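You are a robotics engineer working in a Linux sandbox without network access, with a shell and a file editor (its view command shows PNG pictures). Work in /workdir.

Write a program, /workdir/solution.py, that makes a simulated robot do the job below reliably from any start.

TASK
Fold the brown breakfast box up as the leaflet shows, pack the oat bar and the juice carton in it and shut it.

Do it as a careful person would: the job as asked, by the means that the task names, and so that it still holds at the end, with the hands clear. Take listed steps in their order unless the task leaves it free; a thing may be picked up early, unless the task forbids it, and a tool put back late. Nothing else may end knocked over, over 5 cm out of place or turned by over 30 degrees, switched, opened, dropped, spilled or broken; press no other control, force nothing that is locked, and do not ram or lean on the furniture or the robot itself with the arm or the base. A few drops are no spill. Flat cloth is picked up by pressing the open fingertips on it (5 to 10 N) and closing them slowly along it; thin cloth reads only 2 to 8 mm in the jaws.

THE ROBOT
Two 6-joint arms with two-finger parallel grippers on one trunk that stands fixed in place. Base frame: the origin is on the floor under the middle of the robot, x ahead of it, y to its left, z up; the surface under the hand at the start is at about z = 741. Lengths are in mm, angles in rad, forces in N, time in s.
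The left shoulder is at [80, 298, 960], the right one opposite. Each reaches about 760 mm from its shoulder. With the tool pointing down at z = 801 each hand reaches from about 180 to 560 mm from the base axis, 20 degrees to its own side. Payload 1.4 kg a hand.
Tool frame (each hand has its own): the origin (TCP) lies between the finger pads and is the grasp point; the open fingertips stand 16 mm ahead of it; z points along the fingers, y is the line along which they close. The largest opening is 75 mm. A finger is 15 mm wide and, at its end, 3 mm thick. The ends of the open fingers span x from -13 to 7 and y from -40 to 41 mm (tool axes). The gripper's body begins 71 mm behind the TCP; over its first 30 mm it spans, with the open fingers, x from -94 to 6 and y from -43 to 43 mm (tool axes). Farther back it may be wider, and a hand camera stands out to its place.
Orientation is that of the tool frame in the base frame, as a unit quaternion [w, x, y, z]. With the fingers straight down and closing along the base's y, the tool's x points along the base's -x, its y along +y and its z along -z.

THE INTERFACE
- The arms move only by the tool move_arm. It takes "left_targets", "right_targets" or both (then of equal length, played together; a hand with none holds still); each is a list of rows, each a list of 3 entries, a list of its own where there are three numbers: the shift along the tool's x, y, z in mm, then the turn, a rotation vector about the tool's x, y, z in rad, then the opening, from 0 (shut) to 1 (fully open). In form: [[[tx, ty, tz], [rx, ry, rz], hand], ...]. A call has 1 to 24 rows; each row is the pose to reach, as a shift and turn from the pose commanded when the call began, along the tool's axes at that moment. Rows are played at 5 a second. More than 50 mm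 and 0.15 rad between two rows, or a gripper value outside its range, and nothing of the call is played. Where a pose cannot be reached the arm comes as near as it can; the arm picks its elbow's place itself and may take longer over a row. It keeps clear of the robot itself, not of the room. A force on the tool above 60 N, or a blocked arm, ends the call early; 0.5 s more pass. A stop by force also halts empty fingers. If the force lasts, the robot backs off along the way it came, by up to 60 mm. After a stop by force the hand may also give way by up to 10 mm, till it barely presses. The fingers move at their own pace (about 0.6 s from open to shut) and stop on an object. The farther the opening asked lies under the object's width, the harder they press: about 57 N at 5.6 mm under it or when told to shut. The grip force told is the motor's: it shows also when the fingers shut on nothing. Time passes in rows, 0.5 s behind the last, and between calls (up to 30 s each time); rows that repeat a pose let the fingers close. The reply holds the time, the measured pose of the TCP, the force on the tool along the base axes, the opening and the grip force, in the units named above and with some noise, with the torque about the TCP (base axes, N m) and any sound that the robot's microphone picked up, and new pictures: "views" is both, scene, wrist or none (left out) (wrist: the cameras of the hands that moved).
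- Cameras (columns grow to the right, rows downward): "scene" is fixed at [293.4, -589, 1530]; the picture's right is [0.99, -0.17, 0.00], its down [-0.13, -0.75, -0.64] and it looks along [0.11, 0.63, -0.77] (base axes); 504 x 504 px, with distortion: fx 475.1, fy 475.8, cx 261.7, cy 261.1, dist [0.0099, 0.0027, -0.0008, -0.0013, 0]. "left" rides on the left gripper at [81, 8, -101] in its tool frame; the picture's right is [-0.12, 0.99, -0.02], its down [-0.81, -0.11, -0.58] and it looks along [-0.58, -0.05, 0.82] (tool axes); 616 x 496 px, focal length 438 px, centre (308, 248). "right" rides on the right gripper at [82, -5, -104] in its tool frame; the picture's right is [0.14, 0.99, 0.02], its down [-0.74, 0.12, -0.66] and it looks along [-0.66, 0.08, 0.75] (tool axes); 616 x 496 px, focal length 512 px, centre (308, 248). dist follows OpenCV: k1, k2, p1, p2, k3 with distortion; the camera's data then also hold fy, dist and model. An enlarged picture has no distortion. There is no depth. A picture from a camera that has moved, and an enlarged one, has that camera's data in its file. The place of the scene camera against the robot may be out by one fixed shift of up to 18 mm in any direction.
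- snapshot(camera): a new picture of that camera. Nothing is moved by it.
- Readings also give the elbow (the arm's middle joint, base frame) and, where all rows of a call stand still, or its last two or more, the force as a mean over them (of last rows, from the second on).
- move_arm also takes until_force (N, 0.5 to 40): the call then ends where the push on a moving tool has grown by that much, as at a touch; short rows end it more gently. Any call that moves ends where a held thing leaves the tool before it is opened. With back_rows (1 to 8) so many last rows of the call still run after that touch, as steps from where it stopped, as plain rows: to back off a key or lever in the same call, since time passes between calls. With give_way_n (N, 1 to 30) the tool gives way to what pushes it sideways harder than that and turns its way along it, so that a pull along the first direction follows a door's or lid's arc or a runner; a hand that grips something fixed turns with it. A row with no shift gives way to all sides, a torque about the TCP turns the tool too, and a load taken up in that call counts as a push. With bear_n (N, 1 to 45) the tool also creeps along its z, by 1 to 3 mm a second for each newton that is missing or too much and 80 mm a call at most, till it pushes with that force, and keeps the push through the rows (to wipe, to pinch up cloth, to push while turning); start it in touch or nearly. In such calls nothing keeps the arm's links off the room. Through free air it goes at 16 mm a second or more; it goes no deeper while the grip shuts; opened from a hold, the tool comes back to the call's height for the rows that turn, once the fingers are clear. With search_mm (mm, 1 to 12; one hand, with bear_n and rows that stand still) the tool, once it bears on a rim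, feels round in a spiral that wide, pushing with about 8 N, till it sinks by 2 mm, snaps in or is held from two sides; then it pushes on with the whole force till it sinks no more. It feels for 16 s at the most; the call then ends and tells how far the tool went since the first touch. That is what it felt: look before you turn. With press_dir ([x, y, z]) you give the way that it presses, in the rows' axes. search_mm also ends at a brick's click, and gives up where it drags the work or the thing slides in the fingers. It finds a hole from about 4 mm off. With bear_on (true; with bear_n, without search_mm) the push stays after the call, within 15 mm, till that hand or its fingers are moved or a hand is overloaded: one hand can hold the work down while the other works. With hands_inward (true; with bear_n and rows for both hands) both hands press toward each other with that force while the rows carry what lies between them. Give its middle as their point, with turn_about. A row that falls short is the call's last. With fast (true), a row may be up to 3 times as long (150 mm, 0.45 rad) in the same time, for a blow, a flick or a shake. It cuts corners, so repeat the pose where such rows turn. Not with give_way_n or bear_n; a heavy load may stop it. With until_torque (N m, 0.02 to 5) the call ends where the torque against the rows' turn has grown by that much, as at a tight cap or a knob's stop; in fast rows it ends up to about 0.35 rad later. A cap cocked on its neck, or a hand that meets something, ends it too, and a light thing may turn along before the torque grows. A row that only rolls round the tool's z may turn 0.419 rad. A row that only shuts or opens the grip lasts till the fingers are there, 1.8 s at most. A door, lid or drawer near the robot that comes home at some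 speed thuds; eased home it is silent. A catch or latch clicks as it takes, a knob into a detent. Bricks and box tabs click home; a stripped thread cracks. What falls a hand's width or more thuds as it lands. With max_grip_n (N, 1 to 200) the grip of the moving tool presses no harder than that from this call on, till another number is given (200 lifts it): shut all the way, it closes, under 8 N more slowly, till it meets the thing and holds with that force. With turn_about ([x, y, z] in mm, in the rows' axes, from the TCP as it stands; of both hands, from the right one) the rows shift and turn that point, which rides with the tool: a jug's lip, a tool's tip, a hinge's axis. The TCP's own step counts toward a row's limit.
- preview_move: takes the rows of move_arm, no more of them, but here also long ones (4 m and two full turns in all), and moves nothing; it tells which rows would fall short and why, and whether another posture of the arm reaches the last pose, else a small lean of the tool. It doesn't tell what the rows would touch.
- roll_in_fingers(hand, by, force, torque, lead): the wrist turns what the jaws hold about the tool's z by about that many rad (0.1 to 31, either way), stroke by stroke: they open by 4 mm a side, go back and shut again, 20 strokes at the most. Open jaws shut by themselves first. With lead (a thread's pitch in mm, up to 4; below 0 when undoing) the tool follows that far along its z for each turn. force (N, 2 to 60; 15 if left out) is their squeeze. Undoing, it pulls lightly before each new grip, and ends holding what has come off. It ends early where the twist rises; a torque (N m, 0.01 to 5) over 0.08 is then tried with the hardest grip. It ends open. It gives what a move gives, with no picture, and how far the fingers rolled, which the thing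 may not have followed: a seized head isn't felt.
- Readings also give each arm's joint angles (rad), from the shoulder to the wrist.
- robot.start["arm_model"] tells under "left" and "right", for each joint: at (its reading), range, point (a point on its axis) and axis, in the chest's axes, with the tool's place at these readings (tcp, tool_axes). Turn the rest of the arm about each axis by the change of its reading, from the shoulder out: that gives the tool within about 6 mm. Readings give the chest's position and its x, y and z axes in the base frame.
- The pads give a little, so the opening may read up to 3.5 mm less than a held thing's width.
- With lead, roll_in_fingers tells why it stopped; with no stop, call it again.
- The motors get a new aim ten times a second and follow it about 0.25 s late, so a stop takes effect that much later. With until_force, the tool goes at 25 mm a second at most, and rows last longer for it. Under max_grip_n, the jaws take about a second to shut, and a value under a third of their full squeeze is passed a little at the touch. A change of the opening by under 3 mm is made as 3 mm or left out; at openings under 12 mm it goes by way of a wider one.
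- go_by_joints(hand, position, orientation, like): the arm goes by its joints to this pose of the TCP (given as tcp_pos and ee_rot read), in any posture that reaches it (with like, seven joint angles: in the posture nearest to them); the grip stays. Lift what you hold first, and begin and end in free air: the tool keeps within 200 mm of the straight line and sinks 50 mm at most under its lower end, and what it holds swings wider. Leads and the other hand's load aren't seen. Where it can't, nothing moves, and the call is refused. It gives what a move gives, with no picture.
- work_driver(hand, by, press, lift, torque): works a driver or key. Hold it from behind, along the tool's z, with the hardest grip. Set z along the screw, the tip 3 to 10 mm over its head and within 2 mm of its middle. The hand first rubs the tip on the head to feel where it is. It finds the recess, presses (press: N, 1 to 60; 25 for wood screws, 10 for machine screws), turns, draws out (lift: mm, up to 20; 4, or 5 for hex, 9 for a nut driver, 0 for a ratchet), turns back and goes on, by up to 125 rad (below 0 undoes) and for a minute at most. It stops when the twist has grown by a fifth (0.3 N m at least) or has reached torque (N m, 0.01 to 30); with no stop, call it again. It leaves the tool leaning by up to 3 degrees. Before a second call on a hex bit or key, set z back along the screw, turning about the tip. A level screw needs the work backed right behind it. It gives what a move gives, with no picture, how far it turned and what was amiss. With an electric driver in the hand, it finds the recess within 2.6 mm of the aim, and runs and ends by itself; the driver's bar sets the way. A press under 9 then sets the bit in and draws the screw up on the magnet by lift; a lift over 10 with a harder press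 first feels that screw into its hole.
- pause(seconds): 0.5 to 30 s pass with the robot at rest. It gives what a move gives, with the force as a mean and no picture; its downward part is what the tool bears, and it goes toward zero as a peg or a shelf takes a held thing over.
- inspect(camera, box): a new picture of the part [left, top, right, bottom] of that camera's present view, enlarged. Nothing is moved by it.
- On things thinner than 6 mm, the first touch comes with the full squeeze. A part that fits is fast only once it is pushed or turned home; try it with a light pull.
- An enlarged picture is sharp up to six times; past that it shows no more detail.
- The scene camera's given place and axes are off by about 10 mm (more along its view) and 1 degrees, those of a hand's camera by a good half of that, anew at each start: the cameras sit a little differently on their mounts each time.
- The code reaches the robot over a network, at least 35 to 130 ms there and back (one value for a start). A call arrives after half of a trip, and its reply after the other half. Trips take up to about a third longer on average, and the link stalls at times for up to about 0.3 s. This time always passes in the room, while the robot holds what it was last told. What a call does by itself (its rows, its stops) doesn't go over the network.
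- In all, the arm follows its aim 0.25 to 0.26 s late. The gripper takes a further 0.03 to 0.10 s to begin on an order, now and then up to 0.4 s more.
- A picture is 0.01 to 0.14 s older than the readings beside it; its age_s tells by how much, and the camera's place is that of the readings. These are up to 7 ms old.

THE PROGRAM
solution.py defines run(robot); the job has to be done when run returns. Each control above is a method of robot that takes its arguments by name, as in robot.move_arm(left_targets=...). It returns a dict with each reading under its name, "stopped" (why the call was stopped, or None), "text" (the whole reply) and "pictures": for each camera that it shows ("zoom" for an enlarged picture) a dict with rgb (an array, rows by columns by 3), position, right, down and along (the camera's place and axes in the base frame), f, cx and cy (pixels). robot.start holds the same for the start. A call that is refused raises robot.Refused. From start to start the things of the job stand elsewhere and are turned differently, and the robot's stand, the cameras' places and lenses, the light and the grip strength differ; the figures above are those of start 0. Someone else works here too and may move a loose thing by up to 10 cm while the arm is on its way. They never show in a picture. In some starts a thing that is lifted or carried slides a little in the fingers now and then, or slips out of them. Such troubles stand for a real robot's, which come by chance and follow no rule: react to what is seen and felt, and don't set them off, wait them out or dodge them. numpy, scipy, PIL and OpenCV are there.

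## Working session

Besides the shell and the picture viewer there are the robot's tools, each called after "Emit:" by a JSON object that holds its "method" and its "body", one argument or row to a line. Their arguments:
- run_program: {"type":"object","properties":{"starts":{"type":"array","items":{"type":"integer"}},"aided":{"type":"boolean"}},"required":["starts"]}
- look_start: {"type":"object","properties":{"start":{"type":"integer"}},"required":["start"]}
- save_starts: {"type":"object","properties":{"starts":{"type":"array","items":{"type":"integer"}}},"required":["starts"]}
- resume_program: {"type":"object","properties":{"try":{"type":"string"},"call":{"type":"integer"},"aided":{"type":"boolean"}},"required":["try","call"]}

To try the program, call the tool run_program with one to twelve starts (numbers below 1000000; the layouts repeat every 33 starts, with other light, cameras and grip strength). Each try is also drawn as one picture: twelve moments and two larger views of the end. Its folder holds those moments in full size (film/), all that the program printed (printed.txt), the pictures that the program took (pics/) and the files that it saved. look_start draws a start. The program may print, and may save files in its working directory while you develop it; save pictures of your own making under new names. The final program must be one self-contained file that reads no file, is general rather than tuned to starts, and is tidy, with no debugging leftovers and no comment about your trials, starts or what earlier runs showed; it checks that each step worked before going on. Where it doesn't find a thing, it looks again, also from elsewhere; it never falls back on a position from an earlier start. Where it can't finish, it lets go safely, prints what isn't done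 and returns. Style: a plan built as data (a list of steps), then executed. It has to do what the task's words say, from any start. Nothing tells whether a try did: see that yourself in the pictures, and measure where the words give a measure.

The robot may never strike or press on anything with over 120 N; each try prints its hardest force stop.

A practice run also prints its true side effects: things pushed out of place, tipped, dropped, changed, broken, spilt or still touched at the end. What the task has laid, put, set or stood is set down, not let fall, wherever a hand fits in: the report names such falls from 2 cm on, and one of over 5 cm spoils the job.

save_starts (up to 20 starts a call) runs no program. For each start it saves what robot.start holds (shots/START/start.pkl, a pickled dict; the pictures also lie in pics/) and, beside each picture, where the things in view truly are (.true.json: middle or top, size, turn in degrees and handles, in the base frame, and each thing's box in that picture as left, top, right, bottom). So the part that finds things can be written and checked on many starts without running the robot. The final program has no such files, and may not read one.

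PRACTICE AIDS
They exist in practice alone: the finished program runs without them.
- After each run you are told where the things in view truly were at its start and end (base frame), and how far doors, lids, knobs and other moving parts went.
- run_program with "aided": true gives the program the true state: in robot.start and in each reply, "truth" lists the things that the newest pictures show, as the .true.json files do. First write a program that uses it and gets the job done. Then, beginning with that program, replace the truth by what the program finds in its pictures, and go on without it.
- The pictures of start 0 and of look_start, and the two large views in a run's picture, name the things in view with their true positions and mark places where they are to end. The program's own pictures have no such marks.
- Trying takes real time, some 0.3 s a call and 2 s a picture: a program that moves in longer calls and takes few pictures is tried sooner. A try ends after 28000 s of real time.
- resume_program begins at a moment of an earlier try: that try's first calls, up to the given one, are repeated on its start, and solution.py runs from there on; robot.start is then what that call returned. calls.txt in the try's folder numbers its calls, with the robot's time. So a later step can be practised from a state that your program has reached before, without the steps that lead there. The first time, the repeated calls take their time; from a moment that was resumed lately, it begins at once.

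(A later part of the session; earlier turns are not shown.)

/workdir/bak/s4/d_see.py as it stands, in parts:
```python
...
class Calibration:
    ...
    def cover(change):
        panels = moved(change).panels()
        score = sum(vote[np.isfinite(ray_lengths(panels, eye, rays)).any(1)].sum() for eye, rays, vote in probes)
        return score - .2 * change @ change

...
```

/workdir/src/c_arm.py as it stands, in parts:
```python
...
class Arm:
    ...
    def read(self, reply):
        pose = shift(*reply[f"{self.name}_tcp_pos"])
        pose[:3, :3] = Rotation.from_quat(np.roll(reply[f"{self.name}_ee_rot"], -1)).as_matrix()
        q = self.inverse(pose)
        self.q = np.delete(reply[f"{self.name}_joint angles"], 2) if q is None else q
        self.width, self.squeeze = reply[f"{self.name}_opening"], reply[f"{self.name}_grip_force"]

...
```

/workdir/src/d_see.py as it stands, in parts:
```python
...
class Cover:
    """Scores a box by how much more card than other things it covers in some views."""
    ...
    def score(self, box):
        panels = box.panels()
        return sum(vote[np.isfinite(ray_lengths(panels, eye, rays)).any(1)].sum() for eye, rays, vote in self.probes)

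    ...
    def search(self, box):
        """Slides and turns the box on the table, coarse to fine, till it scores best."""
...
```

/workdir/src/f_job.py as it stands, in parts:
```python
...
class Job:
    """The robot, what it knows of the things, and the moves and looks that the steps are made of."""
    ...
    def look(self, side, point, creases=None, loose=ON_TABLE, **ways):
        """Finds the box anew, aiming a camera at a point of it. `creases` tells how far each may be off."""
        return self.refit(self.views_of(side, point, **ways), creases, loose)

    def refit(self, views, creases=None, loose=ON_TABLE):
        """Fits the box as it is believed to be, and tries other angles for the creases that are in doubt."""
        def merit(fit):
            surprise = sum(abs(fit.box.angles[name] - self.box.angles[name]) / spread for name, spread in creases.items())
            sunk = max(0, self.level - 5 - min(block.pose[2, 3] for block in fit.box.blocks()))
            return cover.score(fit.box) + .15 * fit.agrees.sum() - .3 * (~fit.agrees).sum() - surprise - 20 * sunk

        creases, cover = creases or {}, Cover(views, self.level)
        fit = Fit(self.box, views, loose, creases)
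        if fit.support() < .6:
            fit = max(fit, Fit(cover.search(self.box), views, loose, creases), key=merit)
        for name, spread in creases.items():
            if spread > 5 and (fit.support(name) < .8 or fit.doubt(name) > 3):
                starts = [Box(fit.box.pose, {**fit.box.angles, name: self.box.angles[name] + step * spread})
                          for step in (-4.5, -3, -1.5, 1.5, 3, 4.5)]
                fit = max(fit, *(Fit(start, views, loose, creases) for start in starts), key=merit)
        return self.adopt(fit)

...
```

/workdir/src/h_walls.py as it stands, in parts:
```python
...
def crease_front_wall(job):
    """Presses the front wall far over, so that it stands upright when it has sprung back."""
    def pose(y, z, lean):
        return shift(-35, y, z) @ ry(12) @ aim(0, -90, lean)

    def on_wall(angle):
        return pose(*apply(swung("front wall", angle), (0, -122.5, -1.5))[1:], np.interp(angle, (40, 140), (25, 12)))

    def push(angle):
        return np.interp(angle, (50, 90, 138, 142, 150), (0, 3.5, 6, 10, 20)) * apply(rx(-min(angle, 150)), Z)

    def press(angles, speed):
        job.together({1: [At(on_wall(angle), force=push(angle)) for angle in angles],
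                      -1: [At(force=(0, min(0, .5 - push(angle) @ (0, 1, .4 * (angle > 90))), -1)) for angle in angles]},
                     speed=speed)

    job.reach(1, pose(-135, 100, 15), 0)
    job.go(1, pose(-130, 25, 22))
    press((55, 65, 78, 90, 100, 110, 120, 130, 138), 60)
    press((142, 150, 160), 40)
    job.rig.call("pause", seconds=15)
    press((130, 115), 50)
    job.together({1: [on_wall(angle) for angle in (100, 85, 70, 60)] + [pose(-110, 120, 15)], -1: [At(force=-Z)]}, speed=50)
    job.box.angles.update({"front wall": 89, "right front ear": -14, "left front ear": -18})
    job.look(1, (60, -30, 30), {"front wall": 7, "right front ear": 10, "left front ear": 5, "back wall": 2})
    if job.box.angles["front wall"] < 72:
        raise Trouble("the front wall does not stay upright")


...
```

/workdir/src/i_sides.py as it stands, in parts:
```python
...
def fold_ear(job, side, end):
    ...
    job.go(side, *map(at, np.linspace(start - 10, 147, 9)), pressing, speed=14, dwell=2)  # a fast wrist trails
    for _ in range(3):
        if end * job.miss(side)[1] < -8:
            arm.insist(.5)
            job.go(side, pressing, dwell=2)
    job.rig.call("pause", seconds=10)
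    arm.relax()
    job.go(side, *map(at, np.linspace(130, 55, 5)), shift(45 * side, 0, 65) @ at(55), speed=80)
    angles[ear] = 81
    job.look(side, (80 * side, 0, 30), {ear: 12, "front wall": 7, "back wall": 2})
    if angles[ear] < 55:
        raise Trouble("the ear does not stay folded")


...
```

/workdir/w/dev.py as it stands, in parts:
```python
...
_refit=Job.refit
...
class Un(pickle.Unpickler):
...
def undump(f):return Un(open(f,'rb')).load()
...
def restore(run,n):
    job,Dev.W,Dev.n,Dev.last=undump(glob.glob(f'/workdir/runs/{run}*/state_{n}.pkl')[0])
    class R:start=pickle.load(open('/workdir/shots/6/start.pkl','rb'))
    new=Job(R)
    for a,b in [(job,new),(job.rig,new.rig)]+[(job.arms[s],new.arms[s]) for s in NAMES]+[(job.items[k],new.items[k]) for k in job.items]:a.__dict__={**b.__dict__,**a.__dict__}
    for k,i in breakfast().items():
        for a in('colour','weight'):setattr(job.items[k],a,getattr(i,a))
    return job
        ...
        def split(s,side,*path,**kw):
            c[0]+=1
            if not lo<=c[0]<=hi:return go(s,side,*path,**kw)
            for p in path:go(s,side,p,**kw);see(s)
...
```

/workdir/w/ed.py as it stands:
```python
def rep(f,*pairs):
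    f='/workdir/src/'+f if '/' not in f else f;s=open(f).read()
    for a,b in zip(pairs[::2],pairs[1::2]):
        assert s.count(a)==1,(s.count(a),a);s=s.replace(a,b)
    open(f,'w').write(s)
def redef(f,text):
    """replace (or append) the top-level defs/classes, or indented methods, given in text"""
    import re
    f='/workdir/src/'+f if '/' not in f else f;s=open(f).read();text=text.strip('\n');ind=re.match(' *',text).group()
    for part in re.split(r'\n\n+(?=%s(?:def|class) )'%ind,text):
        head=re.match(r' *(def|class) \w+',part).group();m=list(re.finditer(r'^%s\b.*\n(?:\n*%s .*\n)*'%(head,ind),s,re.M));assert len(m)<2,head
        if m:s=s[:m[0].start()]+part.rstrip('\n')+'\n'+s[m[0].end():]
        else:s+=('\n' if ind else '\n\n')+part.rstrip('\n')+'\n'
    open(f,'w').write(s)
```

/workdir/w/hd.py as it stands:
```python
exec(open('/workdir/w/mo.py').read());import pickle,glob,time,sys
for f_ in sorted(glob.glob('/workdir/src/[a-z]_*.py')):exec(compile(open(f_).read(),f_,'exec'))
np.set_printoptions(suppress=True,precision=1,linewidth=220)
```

Emit:
{"method": "resume_program", "body": {
  "try": "178_start133",
  "call": 543,
  "aided": true
}}

```text
start 133: the program ran to its end; ended at 1184 s after 12 calls; force stops 0; side effects: togo left side is still touched; togo left inner is still touched; picture: runs/179_start133/film.png
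truly, at the start (base frame, mm): brown breakfast box middle [406.0, 180.0, 744.0], turned -158.0 degrees; oat bar middle [510.0, 419.0, 751.0], turned -18.0 degrees; brown breakfast box inside top [408.0, 176.0, 746.0], turned -158.0 degrees; juice carton middle [273.0, -47.0, 758.0], turned -89.0 degrees; brown breakfast box front wall middle [369.0, 273.0, 744.0], turned to 0.0 degrees (shut 90.0, open 0.0); brown breakfast box right front ear middle [244.0, 222.0, 744.0], turned to -0.0 degrees (shut 90.0, open 0.0); brown breakfast box right outer wall middle [274.0, 127.0, 744.0], turned to -0.0 degrees (shut 90.0, open 0.0); brown breakfast box right wall top middle [239.0, 112.0, 744.0], turned to -0.0 degrees (shut 90.0, open 0.0); brown breakfast box left front ear middle [494.0, 323.0, 744.0], turned to -0.0 degrees (shut 90.0, open 0.0); brown breakfast box right inner wall middle [204.0, 99.0, 744.0], turned to -0.0 degrees (shut 90.0, open 0.0); brown breakfast box left outer wall middle [539.0, 233.0, 744.0], turned to 0.0 degrees (shut 90.0, open 0.0); brown breakfast box back wall middle [444.0, 86.0, 744.0], turned to -0.0 degrees (shut 90.0, open 0.0); brown breakfast box right back ear middle [318.0, 37.0, 744.0], turned to 0.0 degrees (shut 90.0, open 0.0); brown breakfast box right lid wing middle [367.0, -53.0, 744.0], turned to 0.0 degrees (shut 90.0, open 0.0); brown breakfast box left wall top middle [574.0, 247.0, 744.0], turned to 0.0 degrees (shut 90.0, open 0.0); brown breakfast box tuck flap middle [517.0, -95.0, 744.0], turned to -0.0 degrees (shut 90.0, open 0.0)
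truly, at the end (base frame, mm): brown breakfast box middle [447.0, 93.0, 744.0], turned -115.0 degrees; oat bar middle [504.0, 105.0, 754.0], turned -115.0 degrees; juice carton middle [426.0, 89.0, 761.0], turned -24.0 degrees; brown breakfast box left inner wall middle [489.0, 185.0, 779.0], turned to 91.3 degrees (shut 90.0, open 0.0); brown breakfast box left outer wall middle [492.0, 191.0, 779.0], turned to 90.0 degrees (shut 90.0, open 0.0); brown breakfast box left front ear middle [457.0, 204.0, 778.0], turned to 89.6 degrees (shut 90.0, open 0.0); brown breakfast box left wall top middle [490.0, 188.0, 813.0], turned to 89.2 degrees (shut 90.0, open 0.0); brown breakfast box left back ear middle [524.0, 173.0, 778.0], turned to 89.6 degrees (shut 90.0, open 0.0); brown breakfast box right lid wing middle [457.0, -47.0, 879.0], turned to 0.0 degrees (shut 90.0, open 0.0); brown breakfast box front wall middle [386.0, 121.0, 779.0], turned to 89.2 degrees (shut 90.0, open 0.0); brown breakfast box left lid wing middle [560.0, 176.0, 879.0], turned to 0.0 degrees (shut 90.0, open 0.0); brown breakfast box right wall top middle [403.0, -3.0, 814.0], turned to 86.0 degrees (shut 90.0, open 0.0); brown breakfast box back wall middle [507.0, 65.0, 779.0], turned to 89.5 degrees (shut 90.0, open 0.0); brown breakfast box right outer wall middle [401.0, -6.0, 779.0], turned to 89.6 degrees (shut 90.0, open 0.0); brown breakfast box right inner wall middle [404.0, 1.0, 780.0], turned to 93.4 degrees (shut 90.0, open 0.0); brown breakfast box right back ear middle [436.0, -18.0, 778.0], turned to 89.6 degrees (shut 90.0, open 0.0)
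truly, parts that move: brown breakfast box front wall turns from 90 (shut) to 0 (open) degrees: 0 at the start, 0 to 89.5 on the way, 89.2 at the end; brown breakfast box right front ear turns from 90 (shut) to 0 (open) degrees: -0 at the start, -0 to 89.6 on the way, 89.6 at the end; brown breakfast box right outer wall turns from 90 (shut) to 0 (open) degrees: -0 at the start, -0 to 89.8 on the way, 89.6 at the end; brown breakfast box right wall top turns from 90 (shut) to 0 (open) degrees: -0 at the start, -0 to 86.9 on the way, 86 at the end; brown breakfast box left front ear turns from 90 (shut) to 0 (open) degrees: -0 at the start, -0 to 89.6 on the way, 89.6 at the end; brown breakfast box right inner wall turns from 90 (shut) to 0 (open) degrees: -0 at the start, -0 to 93.6 on the way, 93.4 at the end; brown breakfast box left outer wall turns from 90 (shut) to 0 (open) degrees: 0 at the start, 0 to 90 on the way, 90 at the end; brown breakfast box back wall turns from 90 (shut) to 0 (open) degrees: -0 at the start, -0 to 89.5 on the way, 89.5 at the end
done 52s
```

```bash
cd /workdir && w/lg | cut -c1-220
```

```text
179_start133
== 543: 20 keep the juice carton off the walls
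 mid 547 j [56. -26.] true [35.1 -28.2 18. ] 0 room [32.8 22.8]
549 r [56 -26 43] e[2.6 -0.4 -1. ] f[-0.9 0.2 -1.6] w0.0
550 r [21 -11 35] e[6.3 -3. -0.6] f[-1. 0.5 -4. ] w0.0
551 r [21 -11 95] e[-4.1 0.9 2.6] f[-0.8 0.3 -3.5] w0.0
 mid 555 j [32. -16.] true [10.4 -17.6 18. ] 1 room [32.8 22.8]
== 555: end
done 52s
```

```bash
cd /workdir && RUN=174_start106 w/lg '== .*: 9 ' '== .*: 13 ' | cut -c1-250 | head -70; cat > w/t32.py <<'E'
exec(open('/workdir/w/dev.py').read())
import re as _re,sys
for run in sorted(glob.glob('runs/163_*')+glob.glob('runs/174_*')):
    L=open(run+'/log.txt').read();o=[]
    for st in (9,10,11,13,14):
        m=_re.search(r'== (\d+): %d .*?# (\d+)'%st,L,_re.S)
        n,V,b0,b1,T,W,args=undump(f'{run}/fit{int(m[2]):03}.pkl')
        o+=[f"{b1.angles[k]:.0f}({T.get(k,{}).get('now',np.nan):.0f})" for k in ('front wall','right front ear','left front ear') if st<12 or k[0]=='l']+['|']
    print(run[5:],*o)
E
python w/t32.py
```

```text
174_start106
== 377: 9 crease the front wall
379 r [-35 -130 25] e[5.3 -6.5 -4.3] f[-0.7 1.2 -0.2] w0.0
380 r [-35 -27 41] e[-0.8 -2. 0.1] f[0.2 3.9 -4.6] w0.0 | l [-92 66 56] e[1.3 1.8 2.3] f[0. -0.8 -0.6] w2.3
381 r [-35 -15 23] e[-2.1 -7.3 8.7] f[-0.6 12.4 -21.1] w0.0 | l [-92 66 56] e[0.9 3.3 -2.1] f[-0.8 -2.3 1. ] w2.3
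383 r [-35 -46 54] e[-1.1 16.8 1.5] f[0.1 1.5 0.1] w0.0 | l [-92 66 56] e[1. 3.3 -1.9] f[-0.8 -2.8 1. ] w2.3
384 r [-35 -110 120] e[-2.2 2.8 2.9] f[0.1 -0.2 -0.7] w0.0 | l [-92 66 56] e[1. 2.6 -1.8] f[-0.8 0.2 1. ] w2.3
 # 388 0.73/415 moved [-0.8 3.9 -0. ] -0.3 ERR [0.4 -1.2 1.1] -0.0 fw=130(97) rfe=1(-44) lfe=-19(-44)
== 388: 10 fold the right back ear in
389 l [-91 70 56] e[1.5 2.1 -2.7] f[-1. -0.1 -3.2] w2.3
392 r [148 82 20] e[-2. -4.3 -4.1] f[0.4 0.9 0.8] w0.0
395 r [73 42 23] e[0.9 0.1 -0.8] f[0.5 0.5 1.6] w0.0
397 r [177 37 89] e[1.6 4.3 1.7] f[-0.3 -0.7 -0.3] w0.0
 # 401 0.87/478 moved [-0.9 1.5 0.9] 0.5 ERR [1.2 -1.3 1. ] -0.2 fw=167(97) bw=86(87) rfe=1(-44) rbe=88(85) lfe=-19(-44)
== 401: 11 fold the right front ear in
402 l [-89 70 56] e[-1.1 2. -2.4] f[0. 0.1 -3.5] w2.3
405 r [148 -55 39] e[0.4 -6.4 -3. ] f[0.1 0.5 0.5] w0.0
408 r [73 -41 -19] e[-3.8 17.3 23.7] f[-0.4 -0.8 -2.7] w0.0
409 r [73 -41 -19] e[-3.9 16.5 23.4] f[-0.5 -1.2 -3.8] w0.0
410 r [73 -41 -19] e[-3.7 15.9 22.8] f[-0.9 -1.4 -5.4] w0.0
411 r [73 -41 -19] e[-3.6 15.6 22.3] f[-1.6 -1.6 -7.4] w0.0
413 r [177 -40 41] e[-0.6 5.1 4.5] f[-0.1 -0.5 -1.1] w0.0
 # 417 0.86/474 moved [-6.3 4. -0.4] 0.9 ERR [1.2 -1.2 1.6] -0.1 fw=152(96) rfe=27(-44) lfe=-19(-44)
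RETRY 417 the ear does not stay folded ['fold_ear:50']
418 r [144 -30 183] e[-1.1 3. 1.7] f[0.1 -0. -0.7] w75.1
419 r [452 -162 975] e[4.3 1.3 2.3] f[-0.3 -0.1 -0.6] w75.1
420 l [-88 71 54] e[-2.3 1.1 -0.8] f[0.9 0.1 -1.2] w2.3
422 l [-82 67 56] e[-1.7 0.5 -0.7] f[0.6 0.1 0.3] w15.4
425 l [-82 67 56] e[0.3 -0.9 -1.1] f[0.6 1.5 0.6] w2.3
426 l [-82 67 56] e[0.6 -0.9 -0.2] f[0.1 0.9 -1.3] w2.3
 # 430 0.89/463 moved [8.7 -10.3 1.3] -1.2 ERR [0.9 -1.8 0.9] -0.4 t1 fw=152(96) rfe=4(-43) lfe=-19(-43)
431 l [-93 74 54] e[-0.7 -2.6 -3.7] f[0.4 1. -3.7] w2.3
434 r [150 -64 39] e[1.2 -7.4 -3.8] f[-0.3 1.1 -0.5] w0.0
437 r [73 -37 -12] e[-6.3 11.3 17.3] f[1.5 -0.3 0. ] w0.0
438 r [73 -37 -12] e[-5.8 11.1 17.1] f[2.2 -0.4 0.1] w0.0
439 r [73 -37 -12] e[-5.3 9.7 16.1] f[2.2 -0.3 -0.9] w0.0
440 r [73 -37 -12] e[-5.1 9.4 15.8] f[2. -0.5 -2.7] w0.0
442 r [177 -34 48] e[0.2 5. 4.1] f[-0.2 -0.4 -0.8] w0.0
 # 446 0.85/477 moved [-2.4 6. -1.4] 0.7 ERR [1.2 -0.7 1.6] 0.1 fw=148(96) rfe=63(-43) lfe=-19(-43)
== 446: 12 roll the right side wall over its ears
447 l [-90 70 55] e[-2.3 0.8 -4.7] f[-0.3 -0.8 -3. ] w2.3
450 r [155 -38 -7] e[-0.9 15.9 10.6] f[0.1 -1.3 -1.2] w0.0
452 r [73 -36 -10] e[-6.2 13.5 17.6] f[1.6 -0.5 0.3] w0.0
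453 r [73 -36 -10] e[-5.7 12.1 17.4] f[2.1 -0.5 0.2] w0.0
454 r [73 -36 -10] e[-5.1 9.9 16. ] f[2.5 -0.6 -0. ] w0.0
455 r [73 -36 -10] e[-4.6 9.3 15.8] f[2.5 -0.8 -1.3] w0.0
457 r [177 -33 50] e[-0.2 4.1 4.3] f[-0.1 -0.5 -0.8] w0.0
 # 461 0.86/468 moved [-0.9 -0.8 -0.2] 0.3 ERR [0.8 -0.7 1.4] 0.1 fw=147(95) rfe=81(-43) lfe=-19(-43)
463 l [-95 71 58] e[-3.6 1.7 1.1] f[1.9 1.1 0.3] w2.3 | r [268 0 10] e[-0.3 -3.9 -3.5] f[-0.2 0.6 0.3] w0.0
464 r [232 0 10] e[-2.2 -3.6 -0.6] f[0.5 0.2 0.5] w0.0
465 l [-87 71 55] e[-3.6 2.3 -3.3] f[1.1 -0.2 -6.1] w2.3 | r [225 0 30] e[1.4 -0.7 -4.2] f[0.1 -0.1 1.3] w0.0
466 r [100 15 117] e[-0.4 1.5 3.2] f[-1.8 0.3 -1.2] w0.0
467 r [105 15 83] e[-3.5 1.8 9.8] f[-1.7 0.9 -3.5] w68.4 g1.1
468 r [85 15 52] e[-1.1 0.7 1.2] f[-1.3 0.7 -4.7] w60.9
469 r [92 15 32] e[0.8 2. 6.4] f[-1.8 1.8 -5.8] w36.0 g2.0
470 r [104 15 17] e[-3. 5.9 8.5] f[0.5 -0.9 -1.1] w17.4
471 r [105 15 17] e[-1.2 -2.8 -0.4] f[0.4 0.1 -1.3] w12.2
472 l [-88 68 56] e[-3. 0.4 -3.6] f[0.8 0.4 -3.3] w2.3
473 r [105 15 17] e[0.8 -2.2 -0.5] f[0.1 -0.2 1.5] w8.4
 !! 474 ["right hand out of reach, approached as far as the arm can: row 1 (row 1: the arm can't take that pose from this posture; short by 0.0 mm and 0.052 r
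474 r [105 24 21] e[1.6 -11.1 -5.1] f[-0.9 8. -3.2] w14.5
475 r [105 24 21] e[2.8 -10.9 -3.3] f[-1.4 10.6 -9.2] w8.4
476 r [105 24 21] e[1.5 -14.1 -2.7] f[-1. 11.2 -22. ] w9.3
 !! 477 ['heard: click, click']
477 r [105 24 21] e[4. -22.5 -7.8] f[-1. 12.2 -23.5] w14.5
478 r [105 24 110] e[0.8 25.5 18.3] f[-3.3 14.5 -12.8] w24.4
 !! 481 ['right hand out of reach, approached as far as the arm can: row 9 (row 9: joint 4 at its end (1 is at the shoulder); short by 6.0 mm and 0.087 rad)']
RETRY 481 a pose was out of reach ['close_side_wall:156', 'seat_tabs:140', 'look:122']
482 r [120 1 206] e[1.3 -2.6 -7.2] f[-0.2 0.9 -0.8] w74.8
483 l [-91 68 52] e[-0.4 -0.7 -0.8] f[-0.4 -0.5 -0.8] w2.3
163_start100 98(97) -44(-43) -20(-43) | 85(84) -44(-44) -20(-43) | 89(88) 91(85) -20(-44) | -20(-44) | -20(-44) |
163_start101 96(95) -38(-37) -37(-37) | 95(95) -37(-37) -37(-37) | 88(88) 86(84) -38(-37) | -37(-37) | -36(-37) |
163_start102 98(97) -44(-44) -20(-44) | 97(97) -44(-44) -20(-44) | 88(88) 88(86) -20(-44) | -20(-43) | -20(-43) |
163_start103 97(96) -42(-41) -41(-41) | 97(96) -42(-41) -41(-41) | 90(90) 84(82) -41(-41) | -41(-41) | -41(-41) |
163_start75 90(90) -9(-9) -16(-16) | 90(89) -9(-9) -15(-16) | 83(83) 85(83) -15(-16) | -15(-16) | -15(-16) |
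163_start76 96(95) -36(-36) -36(-36) | 91(89) -36(-35) -36(-36) | 89(88) 83(79) -36(-35) | -35(-35) | -35(-35) |
163_start78 97(97) -43(-43) -44(-43) | 97(96) -43(-43) -44(-43) | 90(90) 88(84) -44(-43) | -43(-43) | -43(-43) |
163_start79 94(94) -32(-31) -32(-31) | 94(93) -32(-31) -32(-31) | 87(87) 86(84) -32(-31) | -31(-31) | -30(-31) |
163_start80 90(89) -6(-6) -14(-14) | 90(89) -6(-6) -14(-14) | 83(83) 85(83) -14(-14) | -14(-14) | -14(-14) |
163_start81 97(97) -43(-43) -44(-43) | 90(89) -43(-43) -44(-43) | 89(nan) 76(80) -44(-43) | -43(-43) | -43(-43) |
163_start83 92(91) -20(-20) -23(-23) | 92(91) -20(-20) -23(-23) | 85(85) 84(82) -23(-23) | -22(-23) | -22(-23) |
163_start99 98(97) -43(-42) -44(-42) | 97(96) -43(-42) -44(-42) | 130(90) 82(82) -44(-42) | -42(-42) | -42(-42) |
174_start104 96(95) -38(-38) -39(-38) | 96(nan) -38(-38) -39(-38) | 90(nan) 88(83) -39(-38) | -38(-38) | -38(-38) |
174_start105 93(92) -27(-26) -28(-27) | 93(92) -27(-26) -28(-27) | 88(88) 85(83) -28(-27) | -27(-27) | -26(-27) |
174_start106 130(97) 1(-44) -19(-44) | 167(97) 1(-44) -19(-44) | 152(96) 27(-44) -19(-44) | -19(-42) | -19(-42) |
174_start107 97(97) -43(-43) -43(-43) | 97(97) -43(-43) -43(-43) | 91(90) 89(83) -44(-43) | -43(-43) | -43(-43) |
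174_start109 95(94) -34(-33) -34(-33) | 95(94) -34(-33) -34(-33) | 88(87) 84(81) -34(-33) | -33(-33) | -33(-33) |
174_start110 98(97) -45(-44) -20(-44) | 98(97) -44(-44) -20(-44) | 133(89) 88(84) -20(-44) | -20(-44) | -20(-44) |
174_start115 97(97) -44(-44) -44(-44) | 98(97) -44(-44) -44(-44) | 134(89) 85(82) -44(-44) | -44(nan) | -43(nan) |
174_start116 98(97) -44(-43) -20(-43) | 97(96) -44(-43) -20(-43) | 91(90) 84(82) -20(-43) | -20(-43) | -20(-43) |
174_start117 98(97) -44(-43) -44(-43) | 98(97) -44(-43) -45(-43) | 91(nan) 86(84) -45(-43) | -44(-43) | -43(nan) |
174_start118 98(97) -44(-44) -44(-44) | 98(97) -44(-43) -44(-44) | 88(88) 85(82) -44(-43) | -43(-43) | -43(-43) |
174_start133 96(95) -39(-38) -38(-38) | 96(95) -38(-38) -38(-38) | 89(88) 84(82) -38(-38) | -37(-38) | -37(-38) |
174_start135 98(97) -43(-43) -44(-43) | 97(nan) -43(-43) -44(-43) | 90(nan) 89(84) -44(-43) | -43(-43) | -43(-43) |
```

```bash
cd /workdir && python - <<'E'
exec(open('w/ed.py').read())
rep('h_walls.py','''{"front wall": 89, "right front ear": -14, "left front ear": -18}''','''{"front wall": 95, "right front ear": -36, "left front ear": -36}''','''{"front wall": 7, "right front ear": 10, "left front ear": 5, "back wall": 2}''','''{"right front ear": 8, "front wall": 4, "left front ear": 5, "back wall": 2}''')
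rep('i_sides.py','''    angles[ear] = 81
''','''    angles.update({ear: 81, wall: min(angles[wall], 88)})
''','"front wall": 7,','"front wall": 4,')
rep('f_job.py','if spread > 5 and','if spread > 3 and')
E
cat > w/t33.py <<'E'
exec(open('/workdir/w/dev.py').read())
import re as _re,sys
from multiprocessing import Pool
def one(run):
    L=open(run+'/log.txt').read();o=[];A=None
    for st in (9,10,11):
        m=_re.search(r'== (\d+): %d .*?# (\d+)'%st,L,_re.S)
        job=restore(run[5:],int(m[1]))
        n,V,b0,b1,T,W,args=undump(f'{run}/fit{int(m[2]):03}.pkl')
        for v in V:v.raw=v.raw.astype('f')+.5
        job.box=b0;cr=dict(args[0]);cr['front wall']=4;K=('front wall','right front ear','left front ear')
        if st==9:b0.angles.update({"front wall": 95, "right front ear": -36, "left front ear": -36});cr={"right front ear": 8, "front wall": 4, "left front ear": 5, "back wall": 2}
        else:b0.angles.update(A)
        if st==11:b0.angles.update({K[1]:81,K[0]:min(88,A[K[0]])})
        Job.adopt=_adopt;_refit(job,V,cr);A={k:job.box.angles[k] for k in K}
        o+=[f"{A[k]:.0f}({T.get(k,{}).get('now',np.nan):.0f})" for k in K]+['|']
    return ' '.join([run[5:]]+o)
cv2.setNumThreads(1)
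with Pool(4) as p:print(*p.map(one,sorted(glob.glob('runs/163_*')+glob.glob('runs/174_*'))),sep='\n')
E
time python w/t33.py
```

```text
163_start100 97(97) -44(-43) -44(-43) | 85(84) -44(-44) -45(-43) | 89(88) 92(85) -45(-44) |
163_start101 96(95) -38(-37) -37(-37) | 95(95) -38(-37) -37(-37) | 88(88) 86(84) -38(-37) |
163_start102 98(97) -44(-44) -45(-44) | 97(97) -44(-44) -45(-44) | 88(88) 88(86) -45(-44) |
163_start103 97(96) -42(-41) -41(-41) | 97(96) -42(-41) -42(-41) | 90(90) 84(82) -42(-41) |
163_start75 90(90) -9(-9) -16(-16) | 90(89) -9(-9) -15(-16) | 83(83) 85(83) -16(-16) |
163_start76 96(95) -36(-36) -36(-36) | 91(89) -36(-35) -36(-36) | 89(88) 83(79) -36(-35) |
163_start78 97(97) -43(-43) -43(-43) | 97(96) -43(-43) -44(-43) | 91(90) 88(84) -44(-43) |
163_start79 94(94) -32(-31) -32(-31) | 94(93) -32(-31) -32(-31) | 87(87) 86(84) -32(-31) |
163_start80 90(89) -6(-6) -14(-14) | 90(89) -6(-6) -14(-14) | 83(83) 85(83) -14(-14) |
163_start81 97(97) -43(-43) -44(-43) | 90(89) -43(-43) -44(-43) | 89(nan) 76(80) -44(-43) |
163_start83 92(91) -21(-20) -23(-23) | 92(91) -20(-20) -23(-23) | 85(85) 84(82) -23(-23) |
163_start99 98(97) -43(-42) -44(-42) | 97(96) -43(-42) -44(-42) | 92(90) 81(82) -44(-42) |
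174_start104 96(95) -38(-38) -38(-38) | 96(nan) -38(-38) -39(-38) | 89(nan) 87(83) -39(-38) |
174_start105 93(92) -27(-26) -28(-27) | 93(92) -27(-26) -28(-27) | 88(88) 85(83) -28(-27) |
174_start106 98(97) -44(-44) -46(-44) | 98(97) -44(-44) -46(-44) | 97(96) 118(-44) -46(-44) |
174_start107 97(97) -43(-43) -44(-43) | 97(97) -43(-43) -44(-43) | 90(90) 88(83) -44(-43) |
174_start109 95(94) -34(-33) -34(-33) | 95(94) -34(-33) -34(-33) | 88(87) 84(81) -34(-33) |
174_start110 98(97) -45(-44) -44(-44) | 98(97) -44(-44) -45(-44) | 90(89) 90(84) -45(-44) |
174_start115 97(97) -44(-44) -44(-44) | 97(97) -44(-44) -44(-44) | 90(89) 86(82) -44(-44) |
174_start116 98(97) -44(-43) -44(-43) | 97(96) -44(-43) -44(-43) | 91(90) 84(82) -44(-43) |
174_start117 98(97) -44(-43) -44(-43) | 98(97) -44(-43) -45(-43) | 91(nan) 88(84) -45(-43) |
174_start118 98(97) -44(-44) -45(-44) | 98(97) -44(-43) -45(-44) | 88(88) 85(82) -45(-43) |
174_start133 96(95) -39(-38) -38(-38) | 96(95) -38(-38) -38(-38) | 89(88) 84(82) -38(-38) |
174_start135 98(97) -43(-43) -44(-43) | 97(nan) -43(-43) -44(-43) | 90(nan) 88(84) -44(-43) |
real	1m0.880s
user	1m58.099s
sys	0m1.226s
```

```bash
cd /workdir && sed -n 140,365p src/d_see.py | grep -n "class Cover" -A48 | cut -d- -f2- | cut -c1-160; cat > w/t34.py <<'E'
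exec(open('/workdir/w/dev.py').read())
import re as _re,sys
for run in sorted(glob.glob('runs/163_*')[::2]+glob.glob('runs/174_*')):
    L=open(run+'/log.txt').read();o=[]
    for st,ear in ((10,'right back ear'),(11,'right front ear'),(14,'left back ear'),(15,'left front ear')):
        m=_re.search(r'== (\d+): %d .*?# (\d+)'%st,L,_re.S)
        job=restore(run[5:],int(m[1]));start=job.box.angles[ear]
        n,V,b0,b1,T,W,args=undump(f'{run}/fit{int(m[2]):03}.pkl')
        for v in V:v.raw=v.raw.astype('f')+.5
        if '106' in run and st==11:start=-44;b1.angles.update({'front wall':97,ear:118})
        c=Cover(V,job.level);o+=[f"{start:.0f}:{c.score(Box(b1.pose,{**b1.angles,ear:start}))-c.score(b1):.0f}"]
    print(run[5:],*o)
E
python w/t34.py
```

```text
196:class Cover:
    """Scores a box by how much more card than other things it covers in some views."""

    def __init__(self, views, level):
        pixels = np.mgrid[4:616:10, 4:496:10].reshape(2, -1).T
        self.probes = []
        for view in views:
            vote = view.card()[pixels[:, 1], pixels[:, 0]] - .5
            on_table = (abs(view.on_level(pixels, level)[:, :2] - (440, 0)) < (220, 460)).all(1)
            vote = np.where(on_table | (vote < 0), vote, vote / 3)
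            self.probes.append((view.pose[:3, 3], view.rays(pixels[np.isfinite(vote)]), vote[np.isfinite(vote)]))

    def score(self, box):
        panels = box.panels()
        return sum(vote[np.isfinite(ray_lengths(panels, eye, rays)).any(1)].sum() for eye, rays, vote in self.probes)

    def shows_moved(self, box):
        """Whether the box would score clearly better elsewhere."""
        best = self.search(box)
        return self.score(best) - self.score(box) > 12 and apart(best.pose, box.pose)[0] > 22

    def search(self, box):
        """Slides and turns the box on the table, coarse to fine, till it scores best."""
        def moved(change):
            return Box(box.pose @ shift(*25 * change[:2]) @ rz(6 * change[2]), box.angles)

        best = np.zeros(3)
        for (scale, count), axis in itertools.product(((1, 3), (1, 2), (.5, 2), (.5, 1), (.25, 1)), np.eye(3)):
            best = max((best + step * scale * axis for step in range(-count, count + 1)),
                       key=lambda change: self.score(moved(change)) - .2 * change @ change)
        return moved(best)
163_start102 23:-34 -44:-44 -1:-58 -20:-22
163_start103 21:-31 -42:-31 -0:-49 -41:-36
163_start75 24:-22 -9:-18 -1:-57 -15:-18
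163_start76 22:-19 -35:-23 -1:-57 -35:-35
163_start78 21:-27 -43:-28 -0:-49 -43:-40
163_start83 22:-30 -20:-25 -0:-51 -22:-25
174_start104 22:-20 -38:-34 -1:-61 -38:-36
174_start105 29:-24 -27:-25 -1:-42 -26:-25
174_start106 22:-30 -44:16 -1:-45 -19:-31
174_start107 21:-29 -43:-30 -0:-42 -43:-37
174_start109 24:-30 -34:-34 -1:-50 -33:-30
174_start110 22:-37 -44:-6 -1:-57 -20:-34
174_start115 23:-33 -44:-6 -0:-60 -43:-46
174_start116 22:-30 -44:-37 -0:-54 -20:-28
174_start117 22:-18 -44:-32 -0:-46 -43:-45
174_start118 22:-32 -44:-30 -0:-64 -43:-44
174_start133 22:-41 -38:-35 -0:-37 -37:-28
174_start135 22:-16 -43:-32 -0:-48 -43:-28
```

```bash
cd /workdir && python - <<'E'
exec(open('w/ed.py').read())
rep('i_sides.py','''    job.look(side, (80 * side, 0, 30), {ear: 12, "front wall": 4, "back wall": 2})
''','''    cover = Cover(job.look(side, (80 * side, 0, 30), {ear: 12, "front wall": 4, "back wall": 2}).views, job.level)
    if cover.score(Box(job.box.pose, {**angles, ear: start})) > cover.score(job.box) + 3:
        angles[ear] = start
''')
E
grep -E '^ *(47[2-9]|48[01])\b' runs/174_start106/calls.txt | cut -c1-400; grep -h -B2 -A4 "short by 0.0 mm" runs/*/log.txt | cut -c1-200 | head -60; ls runs/174_start106 | grep -v -E 'jpg|pkl'
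```

```text
472 1119.1 s move_arm
473 1120.6 s move_arm
474 1122.0 s move_arm
475 1124.1 s move_arm
476 1127.9 s move_arm
477 1130.0 s move_arm
478 1133.5 s move_arm
479 1137.1 s move_arm
480 1137.3 s snapshot
481 1139.7 s move_arm
477 l [0 0 8] e[ 1.5  0.5 -1.2] f[-0.1 -0.   0.1] w60.6
480 l [-329  295    9] e[-2.9 -1.8 -2.8] f[ 0.2 -0.1  0.7] w38.4 g6.2
   !! 481 ["left hand out of reach, approached as far as the arm can: row 1 (row 1: the arm can't take that pose from this posture; short by 0.0 mm and 0.052 ra
RETRY 481 a pose was out of reach ['pack:54', 'take:113', 'go:54']
482 r [105 -10  35] e[-0.5 -0.  -0.3] f[ 0.1  0.2 -1.3] w8.7
483 l [-331  294    7] e[-3.9 -2.5 -5.5] f[-2.3 -6.4 15.4] w52.2
484 l [555 335 800] e[-12.3   2.  -12.4] f[-7.8 -0.7 19.8] w52.4
--
370 l [-327  296    8] e[-2.9 -3.6 -4.5] f[ 0.1 -0.7  2.4] w41.8
371 l [-327  296    8] e[-2.7 -3.9 -4.5] f[ 0.1 -0.5  2.1] w39.2 g1.3
   !! 372 ["left hand out of reach, approached as far as the arm can: row 1 (row 1: the arm can't take that pose from this posture; short by 0.0 mm and 0.052 ra
RETRY 372 a pose was out of reach ['pack:55', 'take:109', 'clasp:128']
373 r [104  -8  35] e[ 0.4 -0.2  0. ] f[-0.1  0.2 -1.3] w8.8
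374 l [-331  293    5] e[-4.1  0.3 -2.7] f[-1.5 -4.6  9.5] w59.0
375 l [558 333 801] e[-10.6   0.3 -13.2] f[-7.5 -0.4 16.9] w59.2
--
123 r [ 1  0 17] e[-2.6  3.1 -2.7] f[0.2 1.1 3.2] w75.0
126 r [253 219  17] e[ 1.7 -6.  -6.6] f[-0.1 -0.4  2.6] w59.2
   !! 127 ["right hand out of reach, approached as far as the arm can: row 1 (row 1: the arm can't take that pose from this posture; short by 0.0 mm and 0.052 r
127 r [253 219  17] e[ 2.8 -2.9 -4.8] f[-0.2 -1.2  3.5] w65.4
128 r [253 219  17] e[ 2.8 -3.1 -4.9] f[-0.2 -1.6  4.4] w61.4
129 r [253 219  17] e[ 2.9 -3.4 -5. ] f[-0.3 -1.   3.1] w58.3
130 r [253 219  17] e[ 2.2 -3.3 -4.7] f[-0.2 -0.6  2.2] w64.5
--
472 l [-88  68  56] e[-3.   0.4 -3.6] f[ 0.8  0.4 -3.3] w2.3
473 r [105  15  17] e[ 0.8 -2.2 -0.5] f[ 0.1 -0.2  1.5] w8.4
   !! 474 ["right hand out of reach, approached as far as the arm can: row 1 (row 1: the arm can't take that pose from this posture; short by 0.0 mm and 0.052 r
474 r [105  24  21] e[  1.6 -11.1  -5.1] f[-0.9  8.  -3.2] w14.5
475 r [105  24  21] e[  2.8 -10.9  -3.3] f[-1.4 10.6 -9.2] w8.4
476 r [105  24  21] e[  1.5 -14.1  -2.7] f[ -1.   11.2 -22. ] w9.3
   !! 477 ['heard: click, click']
--
326 l [-89  67  57] e[-0.4  4.1 -0.3] f[ 1.1  2.1 -3.5] w2.3
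327 r [105  15  17] e[ 1.4 -2.3 -2.5] f[ 0.1 -0.7  1.5] w8.6
   !! 328 ["right hand out of reach, approached as far as the arm can: row 1 (row 1: the arm can't take that pose from this posture; short by 0.0 mm and 0.052 r
328 r [105  24  21] e[  3.4 -11.   -7. ] f[-1.2  8.6 -3.8] w15.5
329 r [105  24  21] e[  3.4 -11.9  -4.4] f[ -1.9  12.7 -12.1] w8.2
330 r [105  24  21] e[  3.9 -17.2  -5.9] f[ -1.2  12.8 -24.1] w9.2
   !! 331 ['heard: click, click']
calls.txt
film
film.png
log.txt
m.png
pics
printed.txt
solution.py
```

```bash
cd /workdir && grep -l "short by 0.0 mm" runs/*/log.txt; cat > solution.py <<'E'
import numpy as np
def run(robot):
    def show(r):print([l for l in r['text'].split('\n') if not l.startswith(('left_','right_','chest'))],r['stopped'],r['right_tcp_pos'],r['right_ee_rot'],r['right_joint angles'],r['right_opening'])
    show(robot.start)
    show(robot.move_arm(right_targets=[[[0,0,0],[0,0,0],.2]]*3))
    show(robot.move_arm(right_targets=[[[0,0,-20],[0,0,0],.2]]*3))
E
```

```text
runs/140_start75/log.txt
runs/163_start80/log.txt
runs/174_start105/log.txt
runs/174_start106/log.txt
runs/174_start107/log.txt
```

Emit:
{"method": "resume_program", "body": {
  "try": "174_start106",
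  "call": 474
}}

```text
start 106: the program ran to its end; ended at 1125 s after 2 calls; force stops 0; side effects: togo back is still touched; togo left back ear is still touched; togo right inner is still touched; picture: runs/180_start106/film.png
truly, at the start (base frame, mm): brown breakfast box middle [358.0, 55.0, 732.0], turned -47.0 degrees; oat bar middle [328.0, 465.0, 740.0], turned 43.0 degrees; brown breakfast box inside top [361.0, 58.0, 734.0], turned -47.0 degrees; juice carton middle [452.0, -328.0, 746.0], turned 37.0 degrees; brown breakfast box right front ear middle [376.0, -112.0, 732.0], turned to -0.0 degrees (shut 90.0, open 0.0); brown breakfast box front wall middle [284.0, -13.0, 732.0], turned to 0.0 degrees (shut 90.0, open 0.0); brown breakfast box right outer wall middle [455.0, -50.0, 732.0], turned to 0.0 degrees (shut 90.0, open 0.0); brown breakfast box left back ear middle [340.0, 222.0, 732.0], turned to 0.0 degrees (shut 90.0, open 0.0); brown breakfast box right wall top middle [481.0, -78.0, 732.0], turned to 0.0 degrees (shut 90.0, open 0.0); brown breakfast box left wall top middle [236.0, 188.0, 732.0], turned to 0.0 degrees (shut 90.0, open 0.0); brown breakfast box left outer wall middle [261.0, 160.0, 732.0], turned to 0.0 degrees (shut 90.0, open 0.0); brown breakfast box left inner wall middle [211.0, 216.0, 732.0], turned to 0.0 degrees (shut 90.0, open 0.0); brown breakfast box right inner wall middle [506.0, -105.0, 732.0], turned to 0.0 degrees (shut 90.0, open 0.0); brown breakfast box left lid wing middle [423.0, 282.0, 732.0], turned to 0.0 degrees (shut 90.0, open 0.0); brown breakfast box left front ear middle [194.0, 87.0, 732.0], turned to -0.0 degrees (shut 90.0, open 0.0); brown breakfast box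 back wall middle [433.0, 124.0, 732.0], turned to -0.0 degrees (shut 90.0, open 0.0)
truly, at the end (base frame, mm): brown breakfast box middle [464.0, -14.0, 733.0], turned -86.0 degrees; oat bar middle [576.0, 332.0, 740.0], turned 4.0 degrees; brown breakfast box inside top [468.0, -14.0, 734.0], turned -86.0 degrees; brown breakfast box right inner wall middle [471.0, -113.0, 771.0], turned to 106.0 degrees (shut 90.0, open 0.0); brown breakfast box right outer wall middle [472.0, -122.0, 768.0], turned to 89.7 degrees (shut 90.0, open 0.0); brown breakfast box right wall top middle [472.0, -119.0, 804.0], turned to 69.9 degrees (shut 90.0, open 0.0); brown breakfast box right back ear middle [510.0, -115.0, 768.0], turned to 89.6 degrees (shut 90.0, open 0.0); brown breakfast box left back ear middle [521.0, 126.0, 765.0], turned to 0.0 degrees (shut 90.0, open 0.0); brown breakfast box left lid wing middle [527.0, 115.0, 867.0], turned to 0.2 degrees (shut 90.0, open 0.0); brown breakfast box left outer wall middle [452.0, 129.0, 733.0], turned to 0.5 degrees (shut 90.0, open 0.0); brown breakfast box right front ear middle [377.0, -141.0, 763.0], turned to -60.7 degrees (shut 90.0, open 0.0); brown breakfast box back wall middle [532.0, -8.0, 768.0], turned to 86.7 degrees (shut 90.0, open 0.0); brown breakfast box right lid wing middle [547.0, -130.0, 868.0], turned to 0.0 degrees (shut 90.0, open 0.0); brown breakfast box left wall top middle [450.0, 166.0, 733.0], turned to 1.2 degrees (shut 90.0, open 0.0); brown breakfast box lid middle [537.0, -7.0, 867.0], turned to 0.4 degrees (shut 90.0, open 0.0); brown breakfast box front wall middle [393.0, -19.0, 767.0], turned to 83.3 degrees (shut 90.0, open 0.0)
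truly, parts that move: brown breakfast box right front ear turns from 90 (shut) to 0 (open) degrees: -0 at the start, -77.1 to 51.4 on the way, -60.7 at the end; brown breakfast box front wall turns from 90 (shut) to 0 (open) degrees: 0 at the start, -0.6 to 162.1 on the way, 83.3 at the end; brown breakfast box right outer wall turns from 90 (shut) to 0 (open) degrees: 0 at the start, -0.1 to 90 on the way, 89.7 at the end; brown breakfast box left back ear turns from 90 (shut) to 0 (open) degrees: 0 at the start, -3.6 to 0.8 on the way, 0 at the end; brown breakfast box right wall top turns from 90 (shut) to 0 (open) degrees: 0 at the start, -0.2 to 95.4 on the way, 69.9 at the end; brown breakfast box left wall top turns from 90 (shut) to 0 (open) degrees: 0 at the start, 0 to 5.4 on the way, 1.2 at the end; brown breakfast box left outer wall turns from 90 (shut) to 0 (open) degrees: 0 at the start, -1 to 2.1 on the way, 0.5 at the end; brown breakfast box left inner wall turns from 90 (shut) to 0 (open) degrees: 0 at the start, 0 to 2.4 on the way, 1.3 at the end
['time_s: 1122.0', "right hand out of reach, approached as far as the arm can: row 1 (row 1: the arm can't take that pose from this posture; short by 0.0 mm and 0.052 rad)", "right joints allow a turn about the tool's z of: [1.745, -2.443]"] None [483.4, -119.0, 753.4] [0.304, -0.048, 0.951, -0.001] [0.461, 0.71, 0.0, 1.916, -0.063, 1.806, 0.29] 14.5
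['time_s: 1123.3', "right joints allow a turn about the tool's z of: [1.745, -2.443]"] None [483.4, -119.0, 753.4] [0.304, -0.048, 0.951, -0.001] [0.461, 0.71, 0.0, 1.916, -0.063, 1.806, 0.29] 14.5
['time_s: 1124.5', "right joints allow a turn about the tool's z of: [1.745, -2.443]"] None [478.3, -119.3, 772.6] [0.298, -0.051, 0.953, -0.002] [0.466, 0.651, 0.0, 1.918, 0.009, 1.805, 0.29] 14.5
```

```bash
cd /workdir && grep -h -o "hand out of reach.*" runs/*/log.txt runs/*/printed.txt | sed 's/[0-9][0-9.]*/N/g' | cut -c1-150 | sort | uniq -c | sort -rn | head; RUN=174_start106 w/lg '== .*: 0 ' '== .*: 1 ' | cut -c1-250 | grep -E '!!|RETRY'; sed -n 1,100p src/g_prepare.py
```

```text
     14 hand out of reach, approached as far as the arm can: row N (row N: the arm would meet the robot's body; short by N mm and N rad)"] 
     10 hand out of reach, approached as far as the arm can: row N (row N: the arm would meet the robot's body; short by N mm and N rad)"]
      7 hand out of reach, approached as far as the arm can: row N (row N: the arm would meet the robot's body; short by N mm and N rad)"] None
      7 hand out of reach, approached as far as the arm can: row N (row N: the arm would meet the other arm; short by N mm and N rad)'] None
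      5 hand out of reach, approached as far as the arm can: row N (row N: joint N at its end (N is at the shoulder); short by N mm and N rad)'] 
      3 hand out of reach, approached as far as the arm can: row N (row N: the arm would meet the other arm; short by N mm and N rad)']
      3 hand out of reach, approached as far as the arm can: row N (row N: the arm can't take that pose from this posture; short by N mm and N r
      2 hand out of reach, approached as far as the arm can: row N (row N: the arm can't take that pose from this posture; short by N mm and N ra
      1 hand out of reach, approached as far as the arm can: row N (row N: the arm would meet the robot's body; short by N mm and N rad)", "right hand out of 
      1 hand out of reach, approached as far as the arm can: row N (row N: the arm would meet the other arm; short by N mm and N rad)'] 
 !! 74 ["left hand out of reach, approached as far as the arm can: row 19 (row 19: the arm would meet the robot's body; short by 5.0 mm and 0.035 rad)"]
RETRY 74 a pose was out of reach ['learn_the_place:40', 'face:116', 'fly:38']


# ------------------------------------------------------------------------------ getting ready

# For the right hand: where its camera stands and which way it looks.
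SURVEY = [(350, -220, -85), (250, -350, -10), (230, -150, 15), (300, -300, 80)]
# For the right hand: the offset of the point looked at, swing, way of the lean, lean, distance.
TOUR = [(90, 0, 90, 35, 40, 290), (90, 0, 60, 70, 20, 340), (90, 0, 90, 0, 50, 290), (0, 0, 80, 0, 30, 320),
        (0, -110, 60, -70, 50, 280), (60, 0, 90, -70, 50, 280), (0, -60, 0, -30, 10, 330), (60, 0, -90, -70, 20, 300),
        (60, 0, -90, 0, 0, 320), (90, 0, -90, 0, 40, 290), (0, -110, -90, 35, 50, 280), (0, -110, -30, 70, 50, 330),
        (0, 40, -90, 70, 55, 280)]

# For the right hand: where a thing may wait, the best place first.
ASIDE = [(585, -335), (500, -370), (400, -370), (520, -440), (400, -480)]
GENTLE = 3.6  # the least grip on the things to pack


def survey(job, side):
    views = []
    for x, y, way in SURVEY:
        job.fly(side, shift(x + 80 * cos(way), side * (y + 80 * sin(way)), 975) @ aim(180 + side * way, 180, 3), FULL)
        views.append(job.view(side))
    job.rest(side)
    return views


def learn_the_place(job):
    """Finds the flat blank and the two things, and calibrates both arms on the blank."""
    for side in sorted(NAMES, key=lambda side: side * job.arms[side].goal[1, 3]):
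        job.rest(side)
    views = {side: survey(job, side) for side in NAMES}
    for side, camera in job.cameras.items():
        camera.learn_white(views[side])
    rough, _ = find_flat(views[1] + views[-1], shift(380, 0, 740), 280, range(-180, 180, 4))
    calibration = Calibration(list(job.cameras.values()), rough)
    middle = apply(rough, (0, 40, 0))
    for side, camera in job.cameras.items():
        for dx, dy, *way in TOUR:
            point = np.clip(middle[0], 370, 410) + dx, side * (np.clip(side * middle[1] - 60, -150, 30) + dy), 740
            if job.face(side, np.array(point), *way):
                views[side].append(job.view(side))
                calibration.add(views[side][-1])
        job.rest(side)
        camera.arm.learn_lag(views[side])
    if min(map(calibration.agreeing, job.cameras.values())) < 7:
        raise Trouble("the views of the blank do not agree")
    job.box, job.level = Box(calibration.place), calibration.place[2, 3]
    job.near, job.far = apply(job.box.pose, RIM_POINT)[:, 0].min() + 10, max(farthest(job.box.pose) + 8, 630)
    for arm in job.arms.values():
        arm.goal = arm.base @ arm.tool(arm.true_joints(arm.wanted)) @ TIP
    for view in views[1] + views[-1]:
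        view.pose = view.camera.pose(view)
    for item in job.items.values():
        guess_item(job, item, views[1] + views[-1])


def farthest(pose):
    return apply(pose, RIM_POINT)[:, 0].max()


def guess_item(job, item, views):
    """Takes the place that the most views agree on."""
    spots = [spot for view in views if (spot := item.spot(view, job.level))]
    if spots:
        def backing(spot):
            return sum(merit * max(0, 1 - norm(place - spot[1]) / 70) for merit, place, _ in spots)
        item.pose = shift(*max(spots, key=backing)[1])
    return bool(spots)


def side_of(job, item):
    return 1 if item.pose[1, 3] < job.box.pose[1, 3] else -1


def find_item(job, item):
    """Measures a thing from close by, and looks round for it if it is not there."""
    for _ in range(4):
        error = np.inf
        if item.pose is not None:
            side = side_of(job, item)
            views = [job.view(side) for swing in (55, -55) if job.face(side, item.pose[:3, 3], swing, distance=290)]
            error = item.measure(views, job.level)
        if error < 2.5:
            return
        if np.isinf(error):
            for side in job.free_sides():
                job.rest(side)
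            guess_item(job, item, [view for side in job.free_sides() for view in survey(job, side)])
    raise Trouble(f"the {item.name} is not to be found")


def grip_pose(item, flip, lean, slant=0):
    """The fingertips' pose in a thing's own frame, for a shallow grip across its middle."""
    orientation = rz(flip) @ rx(slant) @ aim(0, 0, lean)
    height = max(6.5 + item.size[1] / 2 * abs(sin(slant)), item.size[2] - 15) + .1 * lean
    along = orientation[:3, 2]
    return shift(*(0, 0, item.size[2] / 2) + along * (height - item.size[2] / 2) / along[2]) @ orientation


def take(job, item, grip):
```

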